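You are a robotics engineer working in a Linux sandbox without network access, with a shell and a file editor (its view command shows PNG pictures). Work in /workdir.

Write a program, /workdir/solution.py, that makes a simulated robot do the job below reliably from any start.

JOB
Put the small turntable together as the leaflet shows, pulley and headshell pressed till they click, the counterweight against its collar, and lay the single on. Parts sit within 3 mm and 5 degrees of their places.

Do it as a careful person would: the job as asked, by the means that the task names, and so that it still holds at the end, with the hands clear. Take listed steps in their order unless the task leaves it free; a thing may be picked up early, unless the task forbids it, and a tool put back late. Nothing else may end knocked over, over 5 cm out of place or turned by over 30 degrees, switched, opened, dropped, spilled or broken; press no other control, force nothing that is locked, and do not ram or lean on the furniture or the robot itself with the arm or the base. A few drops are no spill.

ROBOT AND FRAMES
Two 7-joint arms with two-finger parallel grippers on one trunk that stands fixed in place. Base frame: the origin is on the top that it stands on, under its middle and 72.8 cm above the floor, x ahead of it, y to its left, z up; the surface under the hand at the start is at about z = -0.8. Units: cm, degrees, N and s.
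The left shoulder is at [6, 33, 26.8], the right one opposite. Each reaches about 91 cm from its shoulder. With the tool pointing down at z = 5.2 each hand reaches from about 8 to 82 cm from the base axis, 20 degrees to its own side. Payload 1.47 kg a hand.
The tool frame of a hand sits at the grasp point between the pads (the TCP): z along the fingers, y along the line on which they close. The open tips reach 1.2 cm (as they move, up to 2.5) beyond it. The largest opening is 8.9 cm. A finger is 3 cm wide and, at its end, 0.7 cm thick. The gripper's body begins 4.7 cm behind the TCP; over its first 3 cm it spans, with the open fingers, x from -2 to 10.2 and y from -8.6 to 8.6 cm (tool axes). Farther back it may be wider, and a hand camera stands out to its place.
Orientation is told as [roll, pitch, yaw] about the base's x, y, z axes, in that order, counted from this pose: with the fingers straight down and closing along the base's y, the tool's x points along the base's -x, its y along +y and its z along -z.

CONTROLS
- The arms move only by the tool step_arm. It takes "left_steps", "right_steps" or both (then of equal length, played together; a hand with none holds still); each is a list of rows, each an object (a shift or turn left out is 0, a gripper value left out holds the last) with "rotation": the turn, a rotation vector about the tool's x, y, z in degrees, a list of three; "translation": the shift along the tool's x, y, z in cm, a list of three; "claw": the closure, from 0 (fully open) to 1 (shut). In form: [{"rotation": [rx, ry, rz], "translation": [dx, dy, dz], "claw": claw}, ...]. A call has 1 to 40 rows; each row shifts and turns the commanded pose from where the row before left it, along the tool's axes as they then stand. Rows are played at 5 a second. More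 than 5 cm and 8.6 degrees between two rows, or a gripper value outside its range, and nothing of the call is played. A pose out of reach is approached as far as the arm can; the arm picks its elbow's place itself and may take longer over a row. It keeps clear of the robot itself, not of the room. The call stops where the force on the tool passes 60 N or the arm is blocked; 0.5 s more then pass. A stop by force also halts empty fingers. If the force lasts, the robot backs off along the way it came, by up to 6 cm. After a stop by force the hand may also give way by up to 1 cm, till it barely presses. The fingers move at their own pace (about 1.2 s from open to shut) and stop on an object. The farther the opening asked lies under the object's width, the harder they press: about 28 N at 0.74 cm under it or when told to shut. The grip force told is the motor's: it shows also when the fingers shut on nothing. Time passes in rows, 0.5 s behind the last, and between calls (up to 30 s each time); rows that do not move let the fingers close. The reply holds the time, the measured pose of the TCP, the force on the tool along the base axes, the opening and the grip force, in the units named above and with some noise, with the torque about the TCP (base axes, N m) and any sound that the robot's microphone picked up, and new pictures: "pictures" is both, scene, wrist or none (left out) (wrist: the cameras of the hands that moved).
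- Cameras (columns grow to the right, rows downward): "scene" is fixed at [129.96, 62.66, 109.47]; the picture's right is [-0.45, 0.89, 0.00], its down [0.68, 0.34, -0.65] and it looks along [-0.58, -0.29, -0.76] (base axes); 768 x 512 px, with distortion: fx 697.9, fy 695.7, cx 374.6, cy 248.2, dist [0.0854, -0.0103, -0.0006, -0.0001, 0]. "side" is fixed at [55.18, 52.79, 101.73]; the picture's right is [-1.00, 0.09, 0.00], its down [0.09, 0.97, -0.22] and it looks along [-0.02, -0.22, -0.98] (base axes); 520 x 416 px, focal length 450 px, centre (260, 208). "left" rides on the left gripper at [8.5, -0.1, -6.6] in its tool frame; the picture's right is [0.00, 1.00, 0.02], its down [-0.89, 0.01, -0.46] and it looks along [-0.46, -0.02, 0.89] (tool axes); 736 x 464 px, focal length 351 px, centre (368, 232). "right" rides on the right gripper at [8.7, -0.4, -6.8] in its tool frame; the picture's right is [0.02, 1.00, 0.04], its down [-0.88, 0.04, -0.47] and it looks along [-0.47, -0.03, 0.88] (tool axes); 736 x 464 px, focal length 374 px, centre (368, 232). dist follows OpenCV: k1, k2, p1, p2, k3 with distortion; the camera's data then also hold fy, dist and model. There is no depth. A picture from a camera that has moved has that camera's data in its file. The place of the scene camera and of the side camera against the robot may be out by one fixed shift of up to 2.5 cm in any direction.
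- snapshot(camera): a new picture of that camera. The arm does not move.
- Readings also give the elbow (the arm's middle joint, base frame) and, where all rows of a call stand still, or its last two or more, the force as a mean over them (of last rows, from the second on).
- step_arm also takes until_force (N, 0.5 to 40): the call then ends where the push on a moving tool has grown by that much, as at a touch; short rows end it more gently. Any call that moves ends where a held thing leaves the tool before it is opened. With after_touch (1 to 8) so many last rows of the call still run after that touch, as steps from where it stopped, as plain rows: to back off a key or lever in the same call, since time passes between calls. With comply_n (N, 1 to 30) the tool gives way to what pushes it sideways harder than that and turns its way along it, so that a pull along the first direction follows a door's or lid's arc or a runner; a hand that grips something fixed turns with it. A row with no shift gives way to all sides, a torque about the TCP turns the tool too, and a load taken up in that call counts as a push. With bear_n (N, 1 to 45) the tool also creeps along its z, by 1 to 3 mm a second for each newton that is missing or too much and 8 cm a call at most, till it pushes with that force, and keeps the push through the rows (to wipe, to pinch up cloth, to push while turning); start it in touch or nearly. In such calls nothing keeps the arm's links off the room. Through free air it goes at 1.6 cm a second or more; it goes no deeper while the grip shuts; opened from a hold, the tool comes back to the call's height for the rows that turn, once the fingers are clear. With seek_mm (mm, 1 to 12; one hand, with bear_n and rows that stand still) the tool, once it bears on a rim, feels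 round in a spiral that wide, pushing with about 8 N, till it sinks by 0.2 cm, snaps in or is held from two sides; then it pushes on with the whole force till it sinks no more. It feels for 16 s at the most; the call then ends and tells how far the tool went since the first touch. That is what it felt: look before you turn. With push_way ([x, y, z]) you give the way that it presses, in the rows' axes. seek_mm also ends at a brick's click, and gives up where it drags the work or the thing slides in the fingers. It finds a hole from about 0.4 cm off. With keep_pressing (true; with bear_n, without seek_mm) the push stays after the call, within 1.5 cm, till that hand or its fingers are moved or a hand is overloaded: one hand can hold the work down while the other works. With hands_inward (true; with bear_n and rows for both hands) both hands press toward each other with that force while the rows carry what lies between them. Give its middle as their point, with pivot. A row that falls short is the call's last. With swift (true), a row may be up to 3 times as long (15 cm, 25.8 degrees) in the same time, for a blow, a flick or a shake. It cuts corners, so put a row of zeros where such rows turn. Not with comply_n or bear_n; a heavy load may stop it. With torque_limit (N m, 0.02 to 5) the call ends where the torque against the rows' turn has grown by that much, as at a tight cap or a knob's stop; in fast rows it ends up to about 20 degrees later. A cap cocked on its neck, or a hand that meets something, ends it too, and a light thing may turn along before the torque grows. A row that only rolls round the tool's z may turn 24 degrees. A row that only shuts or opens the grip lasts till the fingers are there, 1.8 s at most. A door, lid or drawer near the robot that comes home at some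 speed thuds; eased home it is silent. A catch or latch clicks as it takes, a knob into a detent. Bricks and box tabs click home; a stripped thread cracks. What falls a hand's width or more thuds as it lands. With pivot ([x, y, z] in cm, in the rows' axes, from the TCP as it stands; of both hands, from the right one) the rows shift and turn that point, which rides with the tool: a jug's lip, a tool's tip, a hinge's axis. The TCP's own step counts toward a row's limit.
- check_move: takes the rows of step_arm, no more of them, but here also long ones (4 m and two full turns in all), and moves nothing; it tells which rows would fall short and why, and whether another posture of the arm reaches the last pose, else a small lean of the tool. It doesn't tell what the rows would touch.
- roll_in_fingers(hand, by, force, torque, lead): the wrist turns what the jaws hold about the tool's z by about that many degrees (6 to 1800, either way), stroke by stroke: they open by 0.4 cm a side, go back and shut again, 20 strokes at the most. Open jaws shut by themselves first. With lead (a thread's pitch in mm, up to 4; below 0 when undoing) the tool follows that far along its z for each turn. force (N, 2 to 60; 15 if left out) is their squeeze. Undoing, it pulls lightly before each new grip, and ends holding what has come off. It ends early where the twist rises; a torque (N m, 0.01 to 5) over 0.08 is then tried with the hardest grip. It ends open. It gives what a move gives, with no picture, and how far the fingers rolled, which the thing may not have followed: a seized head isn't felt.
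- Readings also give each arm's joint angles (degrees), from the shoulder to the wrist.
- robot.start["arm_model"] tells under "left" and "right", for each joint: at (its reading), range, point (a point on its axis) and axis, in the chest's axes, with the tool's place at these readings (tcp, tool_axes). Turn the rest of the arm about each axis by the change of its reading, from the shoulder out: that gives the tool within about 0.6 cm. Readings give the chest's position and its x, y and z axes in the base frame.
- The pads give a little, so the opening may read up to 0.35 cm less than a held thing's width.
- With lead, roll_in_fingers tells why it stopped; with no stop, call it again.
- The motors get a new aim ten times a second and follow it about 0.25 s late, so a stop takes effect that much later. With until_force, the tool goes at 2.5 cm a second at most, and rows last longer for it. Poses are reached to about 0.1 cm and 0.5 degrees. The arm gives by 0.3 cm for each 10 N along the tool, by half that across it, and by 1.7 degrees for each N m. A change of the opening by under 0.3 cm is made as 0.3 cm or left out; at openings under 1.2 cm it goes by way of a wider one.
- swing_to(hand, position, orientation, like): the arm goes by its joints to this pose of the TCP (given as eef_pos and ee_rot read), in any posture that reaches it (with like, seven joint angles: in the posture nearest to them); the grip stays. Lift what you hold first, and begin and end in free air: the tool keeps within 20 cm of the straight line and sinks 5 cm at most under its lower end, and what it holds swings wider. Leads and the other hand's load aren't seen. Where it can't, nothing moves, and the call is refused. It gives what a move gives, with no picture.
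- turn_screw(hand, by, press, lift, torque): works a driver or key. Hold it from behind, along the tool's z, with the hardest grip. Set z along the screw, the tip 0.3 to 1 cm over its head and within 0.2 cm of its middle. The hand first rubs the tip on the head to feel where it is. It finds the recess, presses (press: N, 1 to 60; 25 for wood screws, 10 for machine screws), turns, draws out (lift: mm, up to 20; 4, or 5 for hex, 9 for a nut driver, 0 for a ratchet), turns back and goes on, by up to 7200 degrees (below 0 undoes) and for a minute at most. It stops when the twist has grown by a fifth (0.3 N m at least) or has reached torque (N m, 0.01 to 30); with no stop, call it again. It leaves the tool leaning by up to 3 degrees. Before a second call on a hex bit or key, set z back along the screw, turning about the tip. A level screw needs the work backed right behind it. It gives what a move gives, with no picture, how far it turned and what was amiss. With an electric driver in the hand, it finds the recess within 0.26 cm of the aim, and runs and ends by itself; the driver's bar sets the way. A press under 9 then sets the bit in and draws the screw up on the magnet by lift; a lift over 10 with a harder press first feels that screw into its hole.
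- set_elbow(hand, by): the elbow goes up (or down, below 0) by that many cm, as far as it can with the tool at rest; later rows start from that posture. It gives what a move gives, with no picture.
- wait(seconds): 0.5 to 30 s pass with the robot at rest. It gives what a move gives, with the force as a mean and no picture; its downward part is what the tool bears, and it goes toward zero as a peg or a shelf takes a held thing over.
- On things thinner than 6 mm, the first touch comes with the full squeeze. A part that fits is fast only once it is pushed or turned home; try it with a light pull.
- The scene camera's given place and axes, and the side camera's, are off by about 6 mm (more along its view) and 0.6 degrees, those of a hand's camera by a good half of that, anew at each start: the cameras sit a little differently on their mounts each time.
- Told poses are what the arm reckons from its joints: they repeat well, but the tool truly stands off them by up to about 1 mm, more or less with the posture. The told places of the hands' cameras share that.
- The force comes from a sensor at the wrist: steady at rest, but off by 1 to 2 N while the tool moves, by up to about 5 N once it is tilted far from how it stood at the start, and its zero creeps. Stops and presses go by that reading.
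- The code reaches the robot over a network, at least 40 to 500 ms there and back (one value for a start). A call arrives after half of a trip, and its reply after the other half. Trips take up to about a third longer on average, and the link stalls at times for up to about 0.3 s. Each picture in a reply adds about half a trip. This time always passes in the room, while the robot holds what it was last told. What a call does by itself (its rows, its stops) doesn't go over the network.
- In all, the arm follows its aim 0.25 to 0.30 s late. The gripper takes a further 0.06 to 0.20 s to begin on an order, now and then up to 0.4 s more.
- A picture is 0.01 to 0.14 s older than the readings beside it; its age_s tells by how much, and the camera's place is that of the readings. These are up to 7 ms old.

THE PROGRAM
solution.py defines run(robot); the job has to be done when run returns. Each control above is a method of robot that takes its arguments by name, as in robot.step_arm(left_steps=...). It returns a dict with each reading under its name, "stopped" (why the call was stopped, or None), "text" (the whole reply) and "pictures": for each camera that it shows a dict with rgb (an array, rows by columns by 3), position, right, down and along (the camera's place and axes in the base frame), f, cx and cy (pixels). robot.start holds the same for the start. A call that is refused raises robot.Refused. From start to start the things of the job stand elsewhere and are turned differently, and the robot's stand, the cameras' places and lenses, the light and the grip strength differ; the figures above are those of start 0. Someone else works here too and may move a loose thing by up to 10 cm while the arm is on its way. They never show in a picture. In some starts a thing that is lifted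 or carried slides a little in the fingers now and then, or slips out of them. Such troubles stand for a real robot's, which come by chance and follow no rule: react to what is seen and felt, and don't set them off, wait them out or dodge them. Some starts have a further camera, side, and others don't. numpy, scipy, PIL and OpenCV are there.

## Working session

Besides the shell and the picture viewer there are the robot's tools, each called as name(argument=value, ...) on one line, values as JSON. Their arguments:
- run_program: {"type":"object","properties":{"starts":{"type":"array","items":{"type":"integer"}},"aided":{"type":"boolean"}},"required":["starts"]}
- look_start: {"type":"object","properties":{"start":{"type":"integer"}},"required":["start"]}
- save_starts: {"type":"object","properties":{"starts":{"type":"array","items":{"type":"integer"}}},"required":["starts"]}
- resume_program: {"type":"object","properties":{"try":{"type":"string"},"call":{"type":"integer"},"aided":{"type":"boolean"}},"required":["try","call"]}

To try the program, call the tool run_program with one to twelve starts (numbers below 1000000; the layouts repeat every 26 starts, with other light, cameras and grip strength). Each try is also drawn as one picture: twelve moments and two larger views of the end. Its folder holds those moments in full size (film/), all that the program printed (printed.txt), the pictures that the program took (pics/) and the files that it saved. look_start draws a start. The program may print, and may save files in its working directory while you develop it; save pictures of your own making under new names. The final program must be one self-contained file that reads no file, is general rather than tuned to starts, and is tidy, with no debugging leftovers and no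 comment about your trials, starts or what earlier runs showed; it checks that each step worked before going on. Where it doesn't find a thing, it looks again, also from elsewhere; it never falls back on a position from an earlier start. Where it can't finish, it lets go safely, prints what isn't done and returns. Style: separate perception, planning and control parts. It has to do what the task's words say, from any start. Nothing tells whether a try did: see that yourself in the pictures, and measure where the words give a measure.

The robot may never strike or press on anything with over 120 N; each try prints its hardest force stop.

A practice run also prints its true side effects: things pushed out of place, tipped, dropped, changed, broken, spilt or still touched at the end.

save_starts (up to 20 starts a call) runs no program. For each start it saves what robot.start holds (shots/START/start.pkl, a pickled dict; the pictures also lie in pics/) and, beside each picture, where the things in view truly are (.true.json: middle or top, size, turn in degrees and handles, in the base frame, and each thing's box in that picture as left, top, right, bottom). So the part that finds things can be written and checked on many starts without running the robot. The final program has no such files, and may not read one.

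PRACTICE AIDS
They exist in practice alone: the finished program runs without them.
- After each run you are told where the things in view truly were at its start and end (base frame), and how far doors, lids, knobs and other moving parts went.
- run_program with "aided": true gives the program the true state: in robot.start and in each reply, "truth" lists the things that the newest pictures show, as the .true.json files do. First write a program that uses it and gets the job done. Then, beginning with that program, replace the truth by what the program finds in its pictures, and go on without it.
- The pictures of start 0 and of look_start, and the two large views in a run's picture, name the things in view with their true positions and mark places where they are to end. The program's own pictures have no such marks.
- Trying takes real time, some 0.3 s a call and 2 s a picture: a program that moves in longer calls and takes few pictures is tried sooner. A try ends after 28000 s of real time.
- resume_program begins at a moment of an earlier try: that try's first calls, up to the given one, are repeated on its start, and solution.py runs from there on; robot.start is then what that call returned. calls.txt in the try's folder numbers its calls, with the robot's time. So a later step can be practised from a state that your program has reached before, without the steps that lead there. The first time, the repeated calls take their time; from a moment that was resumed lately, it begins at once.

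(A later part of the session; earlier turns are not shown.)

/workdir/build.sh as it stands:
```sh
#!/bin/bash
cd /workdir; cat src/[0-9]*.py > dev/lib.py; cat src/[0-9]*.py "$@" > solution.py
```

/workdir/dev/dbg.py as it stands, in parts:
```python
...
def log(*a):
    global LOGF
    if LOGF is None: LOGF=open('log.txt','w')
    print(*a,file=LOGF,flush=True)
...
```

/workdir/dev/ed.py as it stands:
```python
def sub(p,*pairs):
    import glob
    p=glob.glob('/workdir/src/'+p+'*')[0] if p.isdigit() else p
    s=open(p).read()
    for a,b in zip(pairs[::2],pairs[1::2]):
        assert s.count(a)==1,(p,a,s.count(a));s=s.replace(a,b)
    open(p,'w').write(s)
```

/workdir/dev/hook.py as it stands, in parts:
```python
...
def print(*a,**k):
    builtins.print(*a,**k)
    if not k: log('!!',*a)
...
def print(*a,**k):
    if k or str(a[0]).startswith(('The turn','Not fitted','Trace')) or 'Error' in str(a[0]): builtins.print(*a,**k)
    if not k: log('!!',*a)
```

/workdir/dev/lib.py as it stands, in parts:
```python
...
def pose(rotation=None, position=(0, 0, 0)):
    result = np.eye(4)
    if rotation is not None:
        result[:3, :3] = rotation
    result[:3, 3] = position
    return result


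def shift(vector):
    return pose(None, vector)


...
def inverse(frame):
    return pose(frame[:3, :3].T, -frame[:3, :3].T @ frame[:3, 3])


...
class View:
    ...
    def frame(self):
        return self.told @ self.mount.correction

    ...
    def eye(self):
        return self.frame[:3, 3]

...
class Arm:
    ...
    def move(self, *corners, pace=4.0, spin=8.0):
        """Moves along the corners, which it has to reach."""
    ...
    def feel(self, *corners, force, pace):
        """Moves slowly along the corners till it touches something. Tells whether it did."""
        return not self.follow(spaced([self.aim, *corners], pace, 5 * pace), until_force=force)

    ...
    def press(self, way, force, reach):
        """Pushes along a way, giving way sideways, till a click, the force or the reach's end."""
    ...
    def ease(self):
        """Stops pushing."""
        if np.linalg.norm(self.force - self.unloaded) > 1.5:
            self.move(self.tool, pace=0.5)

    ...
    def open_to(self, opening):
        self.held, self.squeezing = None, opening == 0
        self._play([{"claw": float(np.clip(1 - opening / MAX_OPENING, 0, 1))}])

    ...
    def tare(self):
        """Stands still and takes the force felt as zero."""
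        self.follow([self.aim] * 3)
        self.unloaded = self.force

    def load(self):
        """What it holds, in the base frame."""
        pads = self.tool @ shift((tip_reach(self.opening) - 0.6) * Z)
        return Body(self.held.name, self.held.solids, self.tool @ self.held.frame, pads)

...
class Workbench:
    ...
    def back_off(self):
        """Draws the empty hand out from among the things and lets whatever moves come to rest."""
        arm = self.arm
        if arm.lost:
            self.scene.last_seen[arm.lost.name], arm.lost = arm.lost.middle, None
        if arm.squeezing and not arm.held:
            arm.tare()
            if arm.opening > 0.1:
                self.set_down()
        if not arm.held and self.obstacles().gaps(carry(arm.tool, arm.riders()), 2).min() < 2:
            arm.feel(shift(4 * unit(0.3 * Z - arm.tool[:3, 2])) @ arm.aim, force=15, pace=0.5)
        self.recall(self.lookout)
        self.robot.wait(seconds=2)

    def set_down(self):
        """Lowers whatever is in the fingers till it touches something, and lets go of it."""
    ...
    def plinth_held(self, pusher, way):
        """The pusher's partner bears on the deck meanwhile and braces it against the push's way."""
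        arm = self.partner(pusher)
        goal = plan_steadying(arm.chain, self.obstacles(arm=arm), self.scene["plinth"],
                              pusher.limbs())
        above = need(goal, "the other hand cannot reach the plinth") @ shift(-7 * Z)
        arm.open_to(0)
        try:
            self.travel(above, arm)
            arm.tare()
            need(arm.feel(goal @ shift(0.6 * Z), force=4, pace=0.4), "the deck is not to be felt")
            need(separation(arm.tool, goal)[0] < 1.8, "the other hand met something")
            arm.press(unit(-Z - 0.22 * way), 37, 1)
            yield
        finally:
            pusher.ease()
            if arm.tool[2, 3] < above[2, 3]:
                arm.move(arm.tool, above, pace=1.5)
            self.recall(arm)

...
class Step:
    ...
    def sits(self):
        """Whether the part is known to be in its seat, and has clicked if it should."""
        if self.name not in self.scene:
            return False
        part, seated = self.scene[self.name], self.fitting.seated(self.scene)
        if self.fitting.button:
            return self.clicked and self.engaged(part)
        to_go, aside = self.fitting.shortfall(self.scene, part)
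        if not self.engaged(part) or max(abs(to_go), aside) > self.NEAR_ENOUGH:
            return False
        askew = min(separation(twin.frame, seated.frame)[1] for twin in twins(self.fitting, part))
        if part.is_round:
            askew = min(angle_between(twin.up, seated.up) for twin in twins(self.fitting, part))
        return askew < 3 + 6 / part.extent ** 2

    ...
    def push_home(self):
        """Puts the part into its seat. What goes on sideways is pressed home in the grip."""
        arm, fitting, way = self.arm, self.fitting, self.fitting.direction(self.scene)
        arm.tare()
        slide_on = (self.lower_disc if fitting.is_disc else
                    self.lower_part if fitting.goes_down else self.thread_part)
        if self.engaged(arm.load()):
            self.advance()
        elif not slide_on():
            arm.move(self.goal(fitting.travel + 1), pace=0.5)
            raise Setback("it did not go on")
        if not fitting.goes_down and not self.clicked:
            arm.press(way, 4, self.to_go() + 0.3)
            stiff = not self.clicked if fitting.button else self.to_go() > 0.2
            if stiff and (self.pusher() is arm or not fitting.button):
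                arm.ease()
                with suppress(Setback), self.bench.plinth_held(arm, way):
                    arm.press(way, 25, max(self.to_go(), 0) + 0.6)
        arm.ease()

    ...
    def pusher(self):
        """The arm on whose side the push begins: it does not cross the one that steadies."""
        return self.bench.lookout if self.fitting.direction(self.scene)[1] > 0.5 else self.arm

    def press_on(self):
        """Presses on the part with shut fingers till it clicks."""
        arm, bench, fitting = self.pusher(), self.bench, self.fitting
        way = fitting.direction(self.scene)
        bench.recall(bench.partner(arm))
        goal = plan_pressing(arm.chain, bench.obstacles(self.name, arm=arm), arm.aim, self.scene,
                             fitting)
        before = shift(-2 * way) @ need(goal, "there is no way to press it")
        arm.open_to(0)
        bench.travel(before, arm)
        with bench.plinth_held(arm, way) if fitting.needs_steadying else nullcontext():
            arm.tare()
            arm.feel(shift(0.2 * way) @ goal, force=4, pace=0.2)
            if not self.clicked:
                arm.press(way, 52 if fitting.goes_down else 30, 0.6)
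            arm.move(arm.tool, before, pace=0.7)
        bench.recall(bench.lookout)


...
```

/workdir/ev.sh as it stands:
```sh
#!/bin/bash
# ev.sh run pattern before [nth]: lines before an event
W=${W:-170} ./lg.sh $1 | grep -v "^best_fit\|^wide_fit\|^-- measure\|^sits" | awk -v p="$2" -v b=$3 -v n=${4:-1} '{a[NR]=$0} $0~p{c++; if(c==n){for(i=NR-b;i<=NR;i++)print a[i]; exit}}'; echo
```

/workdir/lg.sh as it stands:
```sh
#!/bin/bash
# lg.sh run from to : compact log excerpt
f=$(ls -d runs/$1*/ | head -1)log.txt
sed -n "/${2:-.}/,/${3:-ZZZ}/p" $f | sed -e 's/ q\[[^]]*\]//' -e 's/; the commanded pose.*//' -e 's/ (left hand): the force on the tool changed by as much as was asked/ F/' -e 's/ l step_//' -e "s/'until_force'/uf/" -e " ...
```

View /workdir/runs/042_start130/film.png

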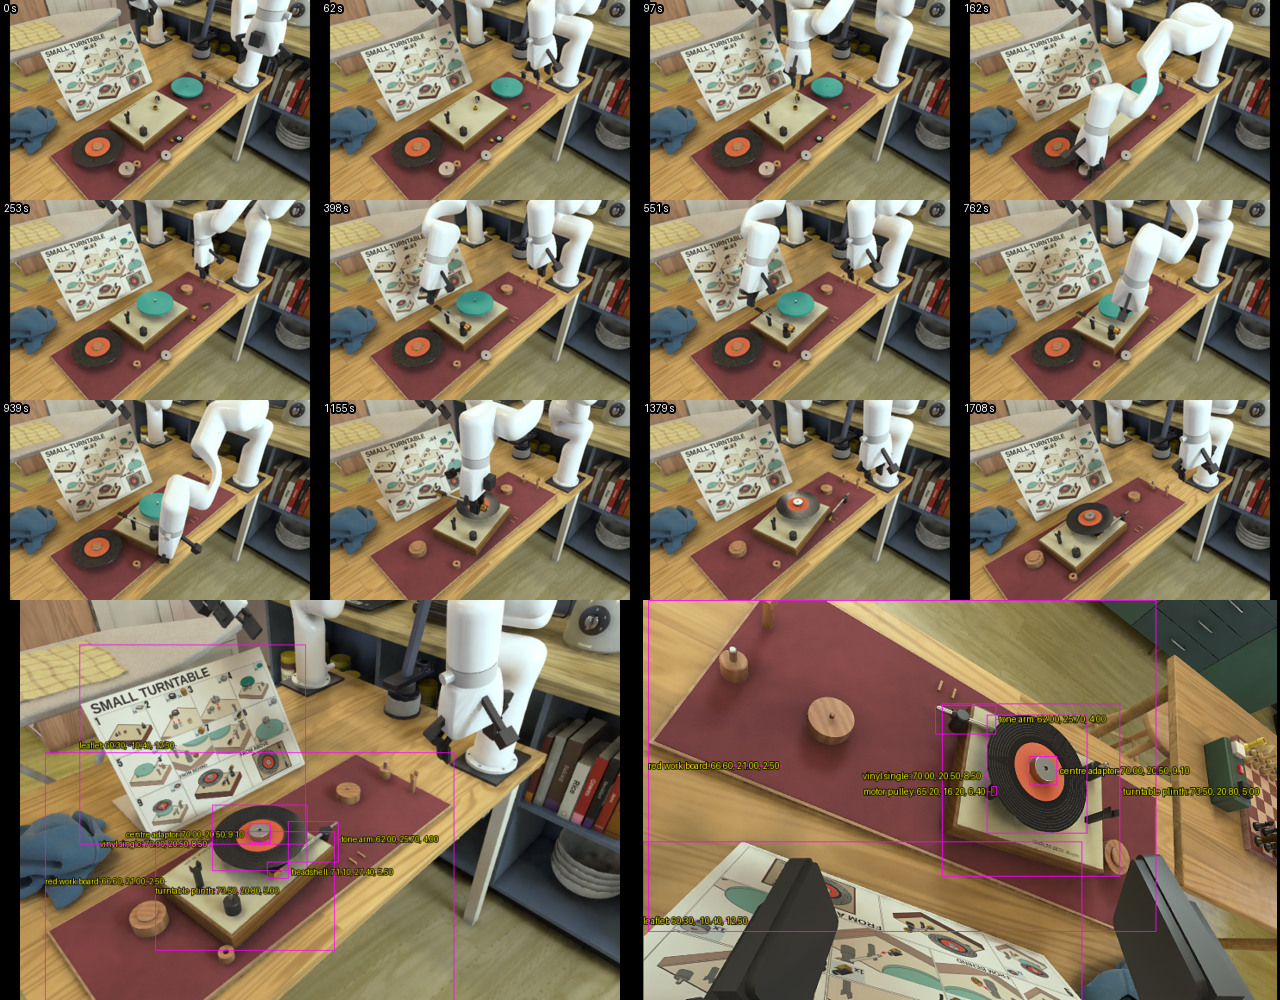

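```bash
cd /workdir && sed -n '452,512p' runs/042_start130/log.txt | sed -e 's/; the commanded pose.*//' -e "s/hardest press of base[^|]*|//" | grep -v "snap left\|snap right" | cut -c1-330
```

```text
  #218 362.0 l step_ 2  p[70.02,13.73,11.06] r[-0.3,1.9,-87.3] F[0.6,0.8,-0.4] w1.55 q[15,48,3,66,-4,67,112] 
-- push_home headshell @218
  #219 363.1 l step_ 3  p[70.04,13.73,11.05] r[-0.2,1.9,-87.3] F[0.5,0.8,-0.4] w1.55 q[15,48,3,66,-4,67,112] 
reckoned_rise: -0.21 
  #220 363.9 l step_ 1  p[70.04,13.73,10.9] r[-0.2,1.9,-87.3] F[1.0,0.4,-0.1] w1.55 q[15,48,3,66,-4,67,112] 
  #221 364.7 l step_ 1  p[70.05,13.86,10.84] r[-0.3,1.2,-87.9] F[0.3,0.9,-0.3] w1.55 q[15,48,4,67,-4,66,111] 
to_go: 1.08 
  ~ headshell [70.8, 13.0, 9.2] -> [70.8, 13.8, 9.3] 2.0 91
  #222 368.1 l step_ 15 {'until_force': 4} p[70.0,14.63,10.89] r[-0.3,0.9,-88.0] F[1.0,-0.5,-0.2] w1.55 q[14,47,4,68,-4,66,110] stopped in row 14 (left hand): the force on the tool changed by as much as was asked
to_go: 0.31 
  #223 368.9 l step_ 1  p[70.03,14.63,10.88] r[-0.2,1.2,-87.6] F[0.8,-2.6,-0.5] w1.55 q[14,47,3,68,-4,66,110] 
  #224 369.6 l step_ 1  p[70.02,14.65,10.86] r[-0.2,1.1,-87.7] F[1.2,-3.2,-0.4] w1.55 q[14,47,3,68,-4,66,110] 
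  #225 370.6 l step_ 2  p[70.02,14.61,10.85] r[-0.2,1.3,-87.6] F[0.9,-0.7,-0.1] w1.55 q[14,47,3,68,-4,66,111] 
-- let_go headshell @225
  #226 371.8 l step_ 1  p[70.0,14.69,10.81] r[-0.2,1.3,-87.6] F[0.7,0.6,-0.3] w2.56 q[14,47,3,68,-4,66,111] 
  #227 373.8 l step_ 7  p[70.01,14.51,14.81] r[-0.2,1.3,-87.6] F[0.3,0.8,-0.4] w2.56 q[15,45,3,65,-4,71,110] 
best_fit: 0.73 plinth [60.22 20.45  5.01] tilt 0.3 yaw 3.4 ERR [-0.18 -0.05  0.01] (tilt 0 yaw 3.0) 
best_fit: 0.77 tone arm [69.6  23.17  8.3 ] tilt 0.3 yaw -87.2 ERR [-0.1  -0.03 -0.1 ] (tilt 90 yaw 3.0) 
wide_fit: 0.65 headshell [70.73 13.85  9.01] tilt 0.6 yaw -88.0 ERR [-0.17  0.15  0.01] (tilt 95 yaw 2.0) 
-- press_on headshell @228
  #229 377.7 l step_ 13  p[35.8,35.67,20.44] r[-14.5,-3.3,-109.1] F[0.3,0.7,-0.3] w2.56 q[0,-20,-3,139,-3,76,69] 
  #230 379.5 l step_ 1  p[35.85,35.69,20.52] r[-14.6,-3.5,-109.0] F[0.5,0.6,-0.6] w8.89 q[0,-20,-3,139,-3,76,69] 
  #231 381.6 r step_ 1  p[49.75,-6.28,35.65] r[46.2,44.5,-38.6] F[-0.9,0.4,1.3] w0.0 q[16,-8,-4,123,67,64,-141] 
  #232 386.4 r step_ 13  p[69.55,8.43,11.07] r[20.2,0.3,-86.9] F[-0.3,-0.2,-0.6] w0.0 q[42,55,-11,60,-3,48,-55] 
  #233 397.6 l step_ 1  p[35.85,35.7,20.5] r[-14.6,-3.5,-109.0] F[0.6,0.8,-0.6] w0.0 q[0,-20,-3,139,-3,76,69] 
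  #234 400.7 l step_ 12  p[64.75,30.64,13.57] r[14.6,-0.1,-179.8] F[0.7,1.1,-0.2] w0.0 q[-4,28,1,95,16,59,-11] 
  #235 401.9 l step_ 3  p[64.71,30.65,13.56] r[14.6,-0.1,-179.7] F[0.9,1.3,-0.4] w0.0 q[-4,28,1,95,17,58,-11] 
  #236 406.8 l step_ 22 {'until_force': 4} p[64.72,28.87,6.76] r[14.6,-0.1,-179.7] F[1.2,1.3,0.2] w0.0 q[-2,34,2,98,18,50,-12] stopped in row 22 (left hand): the force on the tool changed by as much as was asked
  #237 407.6 l step_ 1  p[64.72,28.87,6.76] r[14.5,0.0,-179.7] F[0.0,1.9,4.3] w0.0 q[-2,34,2,98,18,49,-12] 
  #238 408.4 l step_ 1  p[64.74,28.86,6.75] r[14.5,-0.1,-179.7] F[-4.1,2.9,8.7] w0.0 q[-2,34,2,98,18,50,-12] 
  #239 409.1 l step_ 1  p[64.74,28.86,6.76] r[14.5,0.1,-179.7] F[-1.7,3.5,11.5] w0.0 q[-2,34,2,98,18,49,-12] 
  #240 409.9 l step_ 1  p[64.74,28.86,6.75] r[14.4,0.1,-179.6] F[-3.0,4.2,15.9] w0.0 q[-2,34,2,98,18,49,-12] 
  #241 410.7 l step_ 1  p[64.74,28.85,6.75] r[14.4,0.1,-179.6] F[-4.4,4.9,20.5] w0.0 q[-2,34,2,98,18,49,-12] 
  #242 411.5 l step_ 1  p[64.73,28.85,6.76] r[14.3,0.3,-179.6] F[-4.4,6.3,24.3] w0.0 q[-2,34,2,99,18,49,-12] 
  #243 412.3 l step_ 1  p[64.73,28.85,6.76] r[14.3,0.5,-179.6] F[-3.3,6.1,26.4] w0.0 q[-2,34,2,99,18,48,-12] 
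  #244 413.1 l step_ 1  p[64.72,28.84,6.76] r[14.2,0.6,-179.6] F[-3.1,7.5,30.1] w0.0 q[-2,33,2,99,18,48,-12] 
  #245 413.8 l step_ 1  p[64.72,28.84,6.76] r[14.2,0.7,-179.6] F[-4.2,8.3,34.4] w0.0 q[-2,33,2,99,18,48,-12] 
  #246 414.6 l step_ 1  p[64.71,28.84,6.77] r[14.2,0.9,-179.5] F[-2.2,8.1,34.7] w0.0 q[-2,33,2,99,18,48,-12] 
  #247 415.4 l step_ 1  p[64.71,28.83,6.77] r[14.1,1.0,-179.5] F[-1.6,8.8,35.7] w0.0 q[-2,33,2,100,18,48,-12] 
  #248 416.2 l step_ 1  p[64.71,28.83,6.77] r[14.1,1.1,-179.5] F[-1.1,9.5,36.8] w0.0 q[-2,33,2,100,18,48,-12] 
  #249 417.4 r step_ 3  p[69.53,8.39,11.12] r[20.3,0.3,-86.9] F[-0.2,-0.5,-1.1] w0.0 q[42,55,-11,60,-3,48,-55] 
  #250 420.4 r step_ 13 {'until_force': 4} p[69.52,10.13,11.17] r[20.3,0.3,-86.9] F[-0.5,-1.2,-0.2] w0.0 q[42,58,-10,54,-3,51,-54] stopped in row 12 (right hand): the force on the tool changed by as much as was asked
  #251 421.2 r step_ 1  p[69.47,10.18,11.17] r[20.3,0.1,-87.0] F[0.0,-3.5,0.0] w0.0 q[42,58,-11,54,-3,51,-53] 
  #252 421.9 r step_ 1  p[69.62,10.19,11.17] r[20.3,-0.1,-87.2] F[-0.3,-6.5,0.5] w0.0 q[42,59,-11,53,-3,52,-53] 
  #253 422.7 r step_ 1  p[69.64,10.21,11.16] r[20.3,-0.3,-87.3] F[-0.6,-9.3,1.1] w0.0 q[42,59,-11,52,-3,52,-53] 
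  ~ plinth [60.4, 20.4, 5.0] -> [60.4, 20.7, 5.0] 4.0 0
  ~ tone arm [69.8, 23.2, 8.4] -> [69.7, 23.6, 8.4] 4.0 90
  ~ counterweight [69.3, 29.6, 9.3] -> [69.3, 29.9, 9.3] 4.0 90
  ~ headshell [71.1, 13.9, 9.2] -> [71.0, 14.2, 9.2] 4.0 90
  #254 423.5 r step_ 1  p[69.61,10.57,11.21] r[20.3,-0.3,-87.3] F[0.4,-9.3,0.0] w0.0 q[42,60,-11,51,-3,53,-53] 
  ~ tone arm [69.7, 23.6, 8.4] -> [69.7, 23.9, 8.4] 5.0 90
  ~ counterweight [69.3, 29.9, 9.3] -> [69.2, 30.3, 9.3] 5.0 90
  ~ headshell [71.0, 14.2, 9.2] -> [71.1, 14.6, 9.2] 3.0 90
  #255 424.3 r step_ 1  p[69.66,10.93,11.22] r[20.4,-0.2,-87.3] F[1.8,-7.7,0.0] w0.0 q[42,61,-11,49,-3,54,-53] 
  #256 426.3 r step_ 7  p[69.44,8.29,10.93] r[20.1,0.2,-87.2] F[-0.5,-0.2,-1.0] w0.0 q[42,55,-10,61,-3,48,-54] 
  #257 428.6 l step_ 9  p[65.7,31.34,16.25] r[14.5,1.4,-179.5] F[1.1,1.2,-0.7] w0.0 q[-4,27,1,92,16,61,-11] 
!! headshell: the arm fell short
==== -- attempt 1 headshell @257 rss 236
  #258 429.8 l step_ 3  p[65.69,31.31,16.21] r[14.5,1.3,-179.5] F[1.1,1.2,-0.7] w0.0 q[-4,27,1,92,16,61,-11] 
  #259 435.9 r step_ 13  p[49.73,-6.28,35.56] r[45.9,44.7,-38.9] F[-0.5,0.3,0.9] w0.0 q[9,-8,2,122,67,65,-141] 
```

```bash
cd /workdir && sed -n '840,866p;990,1046p' runs/042_start130/log.txt | sed -e 's/; the commanded pose.*//' -e "s/hardest press of base[^|]*|//" -e 's/ q\[[^]]*\]//' | grep -v "snap right" | cut -c1-200
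```

```text
  #497 890.2 l step_ 1  p[63.25,31.97,6.84] r[14.7,3.7,-149.5] F[-0.2,1.9,4.2] w0.0 
  #498 891.0 l step_ 1  p[63.25,31.97,6.84] r[14.7,3.7,-149.5] F[-1.7,1.8,7.4] w0.0 
  #499 891.8 l step_ 1  p[63.25,31.97,6.83] r[14.7,3.6,-149.5] F[-4.6,3.3,12.5] w0.0 
  #500 892.6 l step_ 1  p[63.24,31.97,6.84] r[14.8,3.9,-149.5] F[-3.5,3.6,15.7] w0.0 
  #501 893.4 l step_ 1  p[63.24,31.97,6.84] r[14.9,4.0,-149.5] F[-4.6,4.3,19.9] w0.0 
  #502 894.1 l step_ 1  p[63.23,31.96,6.84] r[14.9,4.2,-149.4] F[-3.7,5.6,21.9] w0.0 
  #503 894.9 l step_ 1  p[63.23,31.96,6.84] r[15.0,4.2,-149.4] F[-4.8,6.2,26.2] w0.0 
  #504 895.7 l step_ 1  p[63.22,31.96,6.84] r[15.0,4.4,-149.4] F[-4.6,7.6,30.0] w0.0 
  #505 896.5 l step_ 1  p[63.22,31.96,6.84] r[15.1,4.5,-149.4] F[-5.8,8.2,34.4] w0.0 
  #506 897.2 l step_ 1  p[63.21,31.96,6.85] r[15.2,4.7,-149.3] F[-3.8,8.0,34.8] w0.0 
  #507 898.0 l step_ 1  p[63.21,31.95,6.85] r[15.2,4.8,-149.3] F[-3.3,8.6,35.9] w0.0 
  #508 899.2 r step_ 3  p[71.36,12.59,11.0] r[30.1,0.2,-76.9] F[-0.4,0.2,-1.1] w0.0 
  #509 902.4 r step_ 13 {'until_force': 4} p[71.04,14.43,11.13] r[30.2,0.0,-77.1] F[0.4,-3.0,0.1] w0.0 
  #510 903.2 r step_ 1  p[71.11,14.47,11.19] r[30.2,-0.2,-77.3] F[1.0,-6.8,1.1] w0.0 
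  #511 904.0 r step_ 1  p[71.21,14.53,11.19] r[30.2,-0.4,-77.5] F[1.4,-9.3,0.8] w0.0 
  #512 904.8 r step_ 1  p[71.21,14.54,11.19] r[30.2,-0.6,-77.7] F[1.9,-10.7,1.1] w0.0 
  #513 905.5 r step_ 1  p[71.27,14.59,11.19] r[30.0,-0.9,-77.8] F[0.7,-15.0,0.7] w0.0 
  #514 906.3 r step_ 1  p[71.2,14.68,11.23] r[30.1,-1.0,-78.0] F[2.2,-16.3,1.2] w0.0 heard: snap
  #515 908.5 r step_ 8  p[71.32,12.65,10.99] r[30.0,0.3,-76.7] F[-0.3,0.2,-0.8] w0.0 
  #516 910.9 l step_ 9  p[61.87,33.21,13.53] r[14.5,4.4,-149.3] F[1.3,1.2,-1.1] w0.0 
  #517 913.3 l step_ 9  p[35.9,35.83,20.3] r[-14.3,-3.4,-109.5] F[1.3,0.9,-1.6] w0.0 
  #518 915.3 l step_ 1  p[35.91,35.85,20.28] r[-14.5,-3.5,-109.5] F[1.0,0.9,-1.5] w8.89 
  #519 921.3 r step_ 13  p[49.69,-6.41,35.67] r[46.2,44.3,-38.7] F[-0.8,1.4,1.5] w0.0 
  #520 923.5 r step_ 1  p[49.73,-6.4,35.7] r[46.3,44.6,-38.7] F[-0.8,1.0,1.1] w8.89 
sits: True [0.25 0.08] 
==== -- attempt 0 adaptor @520 rss 236
sits: False [-8.77 19.34] 
  #576 1023.9 l step_ 7  p[46.66,31.69,10.05] r[86.4,0.2,-131.7] F[2.7,1.1,-1.0] w0.61 
wide_fit: 0.90 single [57.15 22.3   8.55] tilt 0.4 yaw 13.4 ERR [-0.05  0.    0.05] (tilt 0 yaw -159.0) 
sits: True [0.08 0.14] 
==== -- inspect single @577
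  #578 1028.1 l step_ 15  p[66.14,26.02,26.78] r[2.5,4.9,179.9] F[1.1,1.0,-1.6] w0.61 
  #579 1030.1 l step_ 1  p[66.12,25.98,26.76] r[2.5,5.0,179.8] F[1.0,1.2,-1.0] w8.89 
  #580 snap left v87
  #581 1032.6 l step_ 9  p[59.72,21.64,26.62] r[0.0,25.0,-129.9] F[0.7,1.2,-0.7] w8.89 
  #582 snap left v88
  #583 1035.4 l step_ 10  p[60.71,30.52,25.5] r[-0.2,-10.1,-80.0] F[1.1,1.3,-1.0] w8.89 
  #584 snap left v89
best_fit: 0.53 plinth [60.54 23.06  5.17] tilt 0.3 yaw 13.4 ERR [-0.16  0.06  0.17] (tilt 0 yaw 13.0) 
wide_fit: 0.73 tone arm [69.25 27.4   8.3 ] tilt 0.7 yaw -76.7 ERR [-0.15 -0.   -0.1 ] (tilt 90 yaw 13.0) 
sits: False [-0.35  0.06] 
!! tone arm: it has come out of its seat
wide_fit: 0.77 counterweight [67.76 33.65  9.24] tilt 89.7 yaw -45.4 ERR [-0.14 -0.05 -0.06] (tilt 90 yaw 13.0) 
sits: True [0.03 0.1 ] 
wide_fit: 0.55 headshell [72.07 18.43  9.16] tilt 0.8 yaw -78.0 ERR [-0.13 -0.07 -0.24] (tilt 90 yaw 13.0) 
sits: True [0.1  0.04] 
wide_fit: 0.76 single [57.13 22.41  8.61] tilt 1.7 yaw 13.4 ERR [-0.07  0.11  0.11] (tilt 0 yaw -159.0) 
sits: True [0.   0.16] 
==== -- attempt 0 tone arm @584 rss 236
sits: False [-0.35  0.06] 
-- take tone arm @584
plan_picking: grasp 1 side -77 cost 1.5 
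  #585 1041.6 l step_ 1  p[60.71,30.53,25.52] r[-0.2,-10.1,-80.1] F[1.1,1.2,-0.8] w4.03 
  #586 1047.2 l step_ 25  p[68.5,36.73,20.93] r[0.3,10.6,103.2] F[0.9,0.9,-0.3] w4.03 
  #587 snap left v90
best_fit: 0.73 tone arm [69.26 27.4   8.23] tilt 1.1 yaw -76.7 ERR [-0.14 -0.   -0.17] (tilt 90 yaw 13.0) 
track_part: tone arm [69.33 27.34  8.58] tilt 0.0 yaw -76.7 ERR [-0.07 -0.06  0.18] (tilt 90 yaw 13.0) 
  #588 1048.5 l step_ 1  p[68.5,36.73,20.91] r[0.3,10.5,103.3] F[1.2,1.2,-0.7] w3.46 
  #589 1050.1 l step_ 5  p[68.32,31.58,13.16] r[0.0,10.3,103.2] F[1.5,1.5,-0.9] w3.46 
  #590 snap left v91
best_fit: 0.75 tone arm [69.33 27.38  8.43] tilt 0.4 yaw -76.6 ERR [-0.07 -0.02  0.03] (tilt 90 yaw 13.0) 
track_part: tone arm [69.35 27.34  8.57] tilt 0.0 yaw -76.5 ERR [-0.05 -0.06  0.17] (tilt 90 yaw 13.0) 
  #591 1051.6 l step_ 1  p[68.37,31.57,13.24] r[0.0,10.1,103.6] F[1.0,1.2,-0.4] w3.46 
  #592 1052.4 l step_ 1  p[68.37,31.55,13.22] r[0.1,10.1,103.6] F[1.3,1.2,-0.9] w3.46 
  #593 1053.2 l step_ 1  p[68.27,31.63,13.2] r[0.0,10.1,103.6] F[1.2,1.0,-0.8] w3.46 
  #594 1054.0 l step_ 1  p[68.28,31.62,13.2] r[0.0,10.1,103.6] F[1.3,0.9,-0.7] w3.46 
  #595 1056.6 l step_ 10 {'until_force': 7} p[68.45,31.07,10.11] r[0.1,10.1,103.6] F[1.4,1.2,-0.9] w3.46 
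  #596 1057.9 l step_ 1  p[68.44,31.07,10.2] r[0.1,10.1,103.6] F[1.4,1.0,-0.9] w2.2 
  #597 1059.1 l step_ 3  p[68.44,31.07,10.2] r[0.1,10.1,103.6] F[1.4,1.0,-0.8] w2.2 
-- push_home tone arm @597
  #598 1060.3 l step_ 3  p[68.44,31.07,10.2] r[0.1,10.1,103.6] F[1.3,0.9,-0.9] w2.2 
to_go: -0.04 
  #599 1061.5 l step_ 3 {'until_force': 4} p[68.44,31.07,10.2] r[0.1,10.1,103.6] F[0.9,1.1,1.6] w2.2 
  #600 1062.3 l step_ 1  p[68.44,31.07,10.2] r[0.1,10.1,103.6] F[0.8,1.0,1.9] w2.2 
-- let_go tone arm @600
  #601 1063.3 l step_ 1  p[68.43,31.07,10.17] r[0.1,10.1,103.6] F[1.5,1.1,-0.8] w3.2 
  #602 1065.3 l step_ 7  p[68.29,31.77,14.18] r[0.0,10.1,103.6] F[1.3,1.3,-1.0] w3.2 
  #603 snap left v92
wide_fit: 0.80 tone arm [69.29 27.43  8.35] tilt 0.2 yaw -76.7 ERR [-0.11  0.03 -0.05] (tilt 90 yaw 13.0) 
sits: False [-0.26  0.13] 
!! tone arm: it does not sit
==== -- attempt 1 tone arm @603 rss 236
  #604 1068.3 l step_ 11 {'until_force': 15} p[68.21,32.27,18.18] r[0.0,10.1,103.6] F[1.6,1.0,-1.0] w3.2 
```

```bash
cd /workdir && cat src/00_head.py | sed -n 1,100p; python3 - <<'EOF'
import pickle,numpy as np
for r in ('130','131','139'):
    v,S=pickle.load(open(f'runs/042_start{r}/log.pkl','rb'))
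    out=[]
    for s in S:
        if s[1].startswith(('attempt','inspect')):
            f=dict(s[3])['plinth'][:3,:3]; out.append('%d:%.0e'%(s[0],abs(f.T@f-np.eye(3)).max()))
    print(r,' '.join(out))
EOF
grep -m1 '#250 ' runs/042_start130/log.txt
```

```text
"""Assembles the small turntable in the order of its leaflet and lays the single on.

Lengths are in cm, angles in degrees, forces in N; poses are 4 x 4 matrices in the base frame.
The file has five parts: geometry, models, perception, planning and control.
"""

from contextlib import contextmanager, nullcontext, suppress
from copy import copy
from dataclasses import dataclass, field, replace
from functools import lru_cache
from itertools import combinations, product

import cv2
import numpy as np
from scipy.optimize import least_squares
from scipy.spatial.transform import Rotation

# ======================================================================================
# Geometry
# ======================================================================================

X, Y, Z = np.eye(3)


def unit(v):
    v = np.asarray(v, float)
    return v / np.maximum(np.linalg.norm(v, axis=-1, keepdims=True), 1e-12)


def pose(rotation=None, position=(0, 0, 0)):
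    result = np.eye(4)
    if rotation is not None:
        result[:3, :3] = rotation
    result[:3, 3] = position
    return result


def shift(vector):
    return pose(None, vector)


def rotation_of(vector):
    """Rotation matrix of a rotation vector in degrees."""
    return cv2.Rodrigues(np.radians(np.asarray(vector, float)))[0]


def vector_of(rotation):
    """Rotation vector in degrees of a rotation matrix or pose."""
    return Rotation.from_matrix(rotation[:3, :3]).as_rotvec(degrees=True)


def turn(axis, angle, about=(0, 0, 0)):
    rotation = rotation_of(unit(axis) * angle)
    return pose(rotation, about - rotation @ about)


def inverse(frame):
    return pose(frame[:3, :3].T, -frame[:3, :3].T @ frame[:3, 3])


def carry(frame, points):
    """Points given in a frame, expressed in that frame's parent."""
    return np.asarray(points, float) @ frame[:3, :3].T + frame[:3, 3]


def heading(vector):
    return np.degrees(np.arctan2(vector[1], vector[0]))


def toward(angle):
    return np.array([np.cos(np.radians(angle)), np.sin(np.radians(angle)), 0.0])


def wrapped(angle):
    return (angle + 180) % 360 - 180


def angle_between(a, b):
    return np.degrees(np.arccos(np.clip(unit(a) @ unit(b), -1, 1)))


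def aligning(a, b, about=(0, 0, 0)):
    """The shortest turn that takes direction a to direction b."""
    axis = np.cross(a, b)
    if np.linalg.norm(axis) < 1e-9:
        axis = np.cross(a, Y if abs(unit(a)[1]) < 0.9 else X)
    return turn(axis, angle_between(a, b), about)


def between(start, end, share):
    """The pose at a share of the straight way from start to end."""
    rotation = rotation_of(share * vector_of(end @ inverse(start))) @ start[:3, :3]
    return pose(rotation, start[:3, 3] + share * (end[:3, 3] - start[:3, 3]))


def separation(a, b):
    """Distance and angle between two poses."""
    return np.linalg.norm(a[:3, 3] - b[:3, 3]), np.linalg.norm(vector_of(inverse(a) @ b))


130 26:2e-16 59:2e-15 85:2e-14 106:2e-13 135:2e-13 170:2e-12 201:5e-11 257:1e-09 301:1e-08 343:1e-07 384:1e-06 428:9e-06 472:8e-05 520:7e-04 545:7e-03 577:7e-03 584:2e-02 603:2e-02 654:2e-01 656:7e-01 712:4e+00 714:1e+02 784:2e+06 810:5e+18 838:1e+56 866:2e+168 866:2e+168 866:2e+168
131 26:3e-16 64:4e-15 92:3e-14 116:3e-13 145:3e-13 168:3e-12 197:7e-11 259:2e-09 282:2e-08 316:2e-08
139 26:7e-16 61:7e-15 90:6e-14 113:6e-13 146:6e-13 178:5e-12 191:5e-12 229:1e-10 256:4e-09 279:3e-08 311:3e-08
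  #250 420.4 r step_ 13 {'until_force': 4} p[69.52,10.13,11.17] r[20.3,0.3,-86.9] F[-0.5,-1.2,-0.2] w0.0 q[42,58,-10,54,-3,51,-54] stopped in row 12 (right hand): the force on the tool changed by as much as was asked; the commanded pose now lies on the row's line, as far along as the tool got
```

```bash
cd /workdir && grep -l "press_on headshell" runs/0[34]*/log.txt | while read f; do echo "$f $(grep -c 'press_on headshell' $f) $(grep -c '!! headshell' $f)"; done
```

```text
runs/030_start26/log.txt 9 9
runs/031_start26/log.txt 9 9
runs/032_start26/log.txt 1 0
runs/039_start78/log.txt 1 1
runs/042_start130/log.txt 7 6
```

```bash
cd /workdir && cat > /tmp/e.py <<'EOF'
exec(open('dev/ed.py').read())
sub('00', """def inverse(frame):
    return pose(frame[:3, :3].T, -frame[:3, :3].T @ frame[:3, 3])
""", """def inverse(frame):
    return np.linalg.inv(frame)
""")
sub('80', """        with bench.plinth_held(arm, way) if fitting.needs_steadying else nullcontext():
            arm.tare()
            arm.feel(shift(0.2 * way) @ goal, force=4, pace=0.2)
            if not self.clicked:
                arm.press(way, 52 if fitting.goes_down else 30, 0.6)
            arm.move(arm.tool, before, pace=0.7)
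""", """        arm.tare()
        arm.feel(shift(0.2 * way) @ goal, force=4, pace=0.2)
        try:
            if not self.clicked:
                with bench.plinth_held(arm, way) if fitting.needs_steadying else nullcontext():
                    arm.press(way, 52 if fitting.goes_down else 30, 0.6)
        finally:
            arm.move(arm.tool, before, pace=0.7)
""", """                arm.ease()
                with suppress(Setback), self.bench""", """                with suppress(Setback), self.bench""")
sub('70', """        arm.open_to(0)
        try:
""", """        pusher.ease()
        arm.open_to(0)
        try:
""", '''"""The pusher's partner bears on the deck meanwhile and braces it against the push's way."""''',
'''"""The pusher's partner bears on the deck meanwhile and braces it against the push's way.

        A stop of either hand relaxes both, so the pusher must not feel its way during the hold.
        """''')
EOF
python3 /tmp/e.py
python3 - <<'EOF'
import glob,re,collections
D=collections.defaultdict(list)
for f in sorted(glob.glob('/workdir/runs/0[34][289]_*/log.txt')):
    if '130' in f: continue
    L=open(f).read().split('\n'); insp=False
    for i,l in enumerate(L):
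        if l.startswith('===='): insp='inspect' in l
        if l.startswith('sits') and L[i-1].startswith('wide_fit'):
            m=re.match(r'wide_fit: (\S+) ([a-z ]+) \[',L[i-1]); v=re.findall(r'-?\d+\.\d*',l)
            if len(v)==2: D[(insp,m[2])].append((float(m[1]),float(v[0]),float(v[1]),'True' in l))
import numpy as np
for k,v in sorted(D.items()):
    v=np.array(v); print(k,len(v),'sup min %.2f'%v[:,0].min(),'togo',np.percentile(v[:,1],[0,10,50,90,100]).round(2),'aside',np.percentile(v[:,2],[50,90,100]).round(2),'false',int((v[:,3]==0).sum()))
EOF
```

```text
(False, 'adaptor') 21 sup min 0.69 togo [0.02 0.04 0.09 0.13 0.16] aside [0.07 0.11 0.12] false 0
(False, 'counterweight') 21 sup min 0.70 togo [-0.07 -0.02  0.02  0.05  0.1 ] aside [0.03 0.04 0.09] false 0
(False, 'headshell') 20 sup min 0.73 togo [-0.05  0.04  0.06  0.08  0.12] aside [0.02 0.11 0.15] false 0
(False, 'hub') 21 sup min 0.69 togo [-0.11  0.01  0.06  0.11  0.14] aside [0.06 0.12 0.18] false 0
(False, 'idler') 21 sup min 0.87 togo [-0.05 -0.03 -0.01  0.02  0.02] aside [0.04 0.08 0.2 ] false 0
(False, 'platter') 21 sup min 0.90 togo [-0.12 -0.03  0.06  0.13  0.15] aside [0.05 0.11 0.13] false 0
(False, 'pulley') 1 sup min 0.79 togo [-0.02 -0.02 -0.02 -0.02 -0.02] aside [0.02 0.02 0.02] false 0
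(False, 'single') 21 sup min 0.81 togo [-0.28 -0.1  -0.04  0.04  0.05] aside [0.1  0.22 0.32] false 1
(False, 'tone arm') 21 sup min 0.76 togo [-0.17 -0.14 -0.08 -0.03 -0.01] aside [0.06 0.08 0.09] false 0
(True, 'counterweight') 22 sup min 0.56 togo [-0.03 -0.01  0.    0.03  0.05] aside [0.04 0.11 0.13] false 0
(True, 'headshell') 22 sup min 0.67 togo [-0.03  0.    0.03  0.06  0.08] aside [0.06 0.1  0.15] false 0
(True, 'single') 21 sup min 0.69 togo [-0.03 -0.02 -0.01  0.02  0.04] aside [0.04 0.05 0.07] false 0
(True, 'tone arm') 22 sup min 0.58 togo [-0.13 -0.1  -0.06 -0.02 -0.01] aside [0.03 0.06 0.06] false 0
```

```bash
cd /workdir && cat > /tmp/e.py <<'EOF'
exec(open('dev/ed.py').read())
sub('80', "max(abs(to_go), aside)", "max(to_go, aside)")
EOF
python3 /tmp/e.py; ./build.sh dev/dbg.py dev/hook.py && python3 -c "import solution"; ./ev.sh 042_start105 'slipped' 12; ./ev.sh 042_start134 'slipped' 12; ./ev.sh 042_start139 'missed it' 16
```

```text
  #157 276.5 1  p[18.79,6.69,16.66] r[0.1,10.0,-90.2] F[-0.1,0.2,-0.3] w3.37 
  #158 278.2 5  p[17.79,14.92,8.88] r[0.1,9.9,-90.2] F[-0.1,0.1,-0.4] w3.37 
track_part: tone arm [17.76 19.33  4.31] tilt 0.0 yaw 90.4 ERR [ 0.06  0.03 -0.09] (tilt 90 yaw -180.0) 
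  #160 279.4 1  p[17.78,14.91,8.88] r[0.1,10.0,-89.7] F[-0.1,0.0,-0.1] w3.37 
  #161 282.1 10 {uf: 7} p[17.79,15.46,5.96] r[0.1,10.0,-89.7] F[-0.3,0.3,0.0] w3.37 
  #162 283.5 1  p[17.79,15.47,5.94] r[0.1,10.0,-89.7] F[-0.4,0.3,-0.1] w2.2 
  #163 284.8 3  p[17.79,15.46,5.94] r[0.1,10.0,-89.7] F[-0.4,0.3,-0.1] w2.2 
  ~ tone arm [17.8, 19.3, 4.4] -> [17.8, 19.3, 8.4] -180.0 90
  #164 286.8 7  p[17.78,15.48,9.94] r[0.2,10.0,-89.7] F[-0.2,0.3,-0.6] w2.2 
-- offer tone arm @164
  ~ tone arm [17.8, 19.3, 8.4] -> [38.3, 8.9, 1.2] -164.0 101
  #165 289.4 11  p[45.11,5.25,19.22] r[-0.2,10.1,-79.7] F[0.0,0.0,-0.3] w0.0 heard: thud | stopped in row 10 (left hand): the held thing left the tool
!! tone arm: it slipped out of the fingers

  #154 278.4 1  p[23.12,8.61,17.32] r[0.1,9.9,-83.5] F[-0.2,0.3,0.2] w3.36 
  #155 280.1 5  p[22.33,14.94,9.16] r[0.0,10.0,-84.0] F[-0.2,0.1,0.1] w3.36 
track_part: tone arm [21.85 19.25  4.58] tilt 0.0 yaw 96.5 ERR [-0.05  0.05 -0.02] (tilt 90 yaw -173.0) 
  #157 281.5 1  p[22.33,14.9,9.18] r[0.0,10.0,-83.5] F[-0.1,0.3,0.0] w3.36 
  #158 284.1 10 {uf: 7} p[22.27,15.45,6.24] r[0.0,10.0,-83.5] F[-0.2,-0.1,0.1] w3.36 
  #159 285.6 1  p[22.32,15.41,6.13] r[0.1,10.0,-83.5] F[2.5,-0.1,0.1] w2.2 
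  #160 286.8 3  p[22.32,15.41,6.13] r[0.1,10.0,-83.5] F[2.4,-0.2,0.0] w2.2 
  ~ tone arm [21.9, 19.2, 4.6] -> [21.9, 19.2, 8.7] -174.0 90
  #161 288.9 7  p[22.32,15.38,10.21] r[0.0,10.0,-83.5] F[-0.5,-0.2,-0.2] w2.2 
-- offer tone arm @161
  ~ tone arm [21.9, 19.2, 8.7] -> [28.0, 15.0, 1.4] -169.0 101
  #162 290.6 10  p[35.69,11.26,17.03] r[-0.3,10.1,-81.3] F[-0.1,-0.5,0.0] w0.0 stopped in row 6 (left hand): the held thing left the tool
!! tone arm: it slipped out of the fingers

-- take counterweight @178
plan_picking: grasp 3 side 85 cost 3.0 (4s)
  #179 361.2 1  p[43.86,5.05,14.28] r[-0.2,10.5,-93.7] F[0.6,0.3,-0.8] w4.0 
  #180 363.5 6  p[45.14,19.14,16.24] r[0.0,-6.8,-94.2] F[0.0,0.8,-0.1] w4.0 
  #181 365.1 l swing 0  p[45.17,19.08,16.08] r[0.0,-6.7,-94.3] F[0.1,0.4,-0.3] w4.0 
  #182 367.1 5  p[45.74,26.19,12.08] r[0.1,-15.2,-94.6] F[-0.3,0.1,0.0] w4.0 
track_part: counterweight [45.42 29.1   1.58] tilt 90.0 yaw 175.6 ERR [ 0.02  0.   -0.02] (tilt 90 yaw 176.0) 
  #184 369.1 1  p[45.74,26.18,12.1] r[0.1,-15.2,-94.6] F[0.0,0.2,-0.1] w3.6 
  #185 370.8 4  p[45.41,29.29,6.7] r[0.1,-15.2,-94.6] F[-0.2,0.5,-0.2] w3.6 
track_part: counterweight [45.42 29.1   1.59] tilt 90.0 yaw 175.8 ERR [ 0.02 -0.   -0.01] (tilt 90 yaw 176.0) 
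  #187 372.9 1  p[45.41,29.26,6.72] r[0.1,-15.2,-94.1] F[-0.1,0.2,-0.1] w3.6 
  ~ counterweight [45.4, 29.1, 1.6] -> [45.2, 24.7, 1.6] 179.0 90
  #188 375.8 10 {uf: 7} p[45.38,28.48,3.85] r[0.2,-15.2,-94.1] F[0.0,0.5,0.0] w3.6 
  #189 377.5 1  p[45.35,28.49,3.83] r[0.1,-15.2,-94.1] F[-0.1,0.5,-0.3] w0.0 
  #190 379.0 3  p[45.35,28.49,3.84] r[0.1,-15.2,-94.1] F[-0.1,0.5,-0.2] w0.0 
  #191 380.8 1  p[45.35,28.49,3.83] r[0.1,-15.2,-94.1] F[-0.1,0.6,-0.2] w3.6 
!! counterweight: the fingers missed it
```

```bash
cd /workdir && grep -H "slipped" runs/0[2-4]*/log.txt | sed 's/log.txt:!! //; s/: it slipped.*//' | awk -F/ '{print $2, $3}' | paste -sd';' | cut -c1-1500
```

```text
020_start27 platter;022_start31 platter it slipped out of the fingers;039_start79 tone arm;039_start87 pulley;041_start110 counterweight;041_start111 adaptor;042_start105 tone arm;042_start134 tone arm
```

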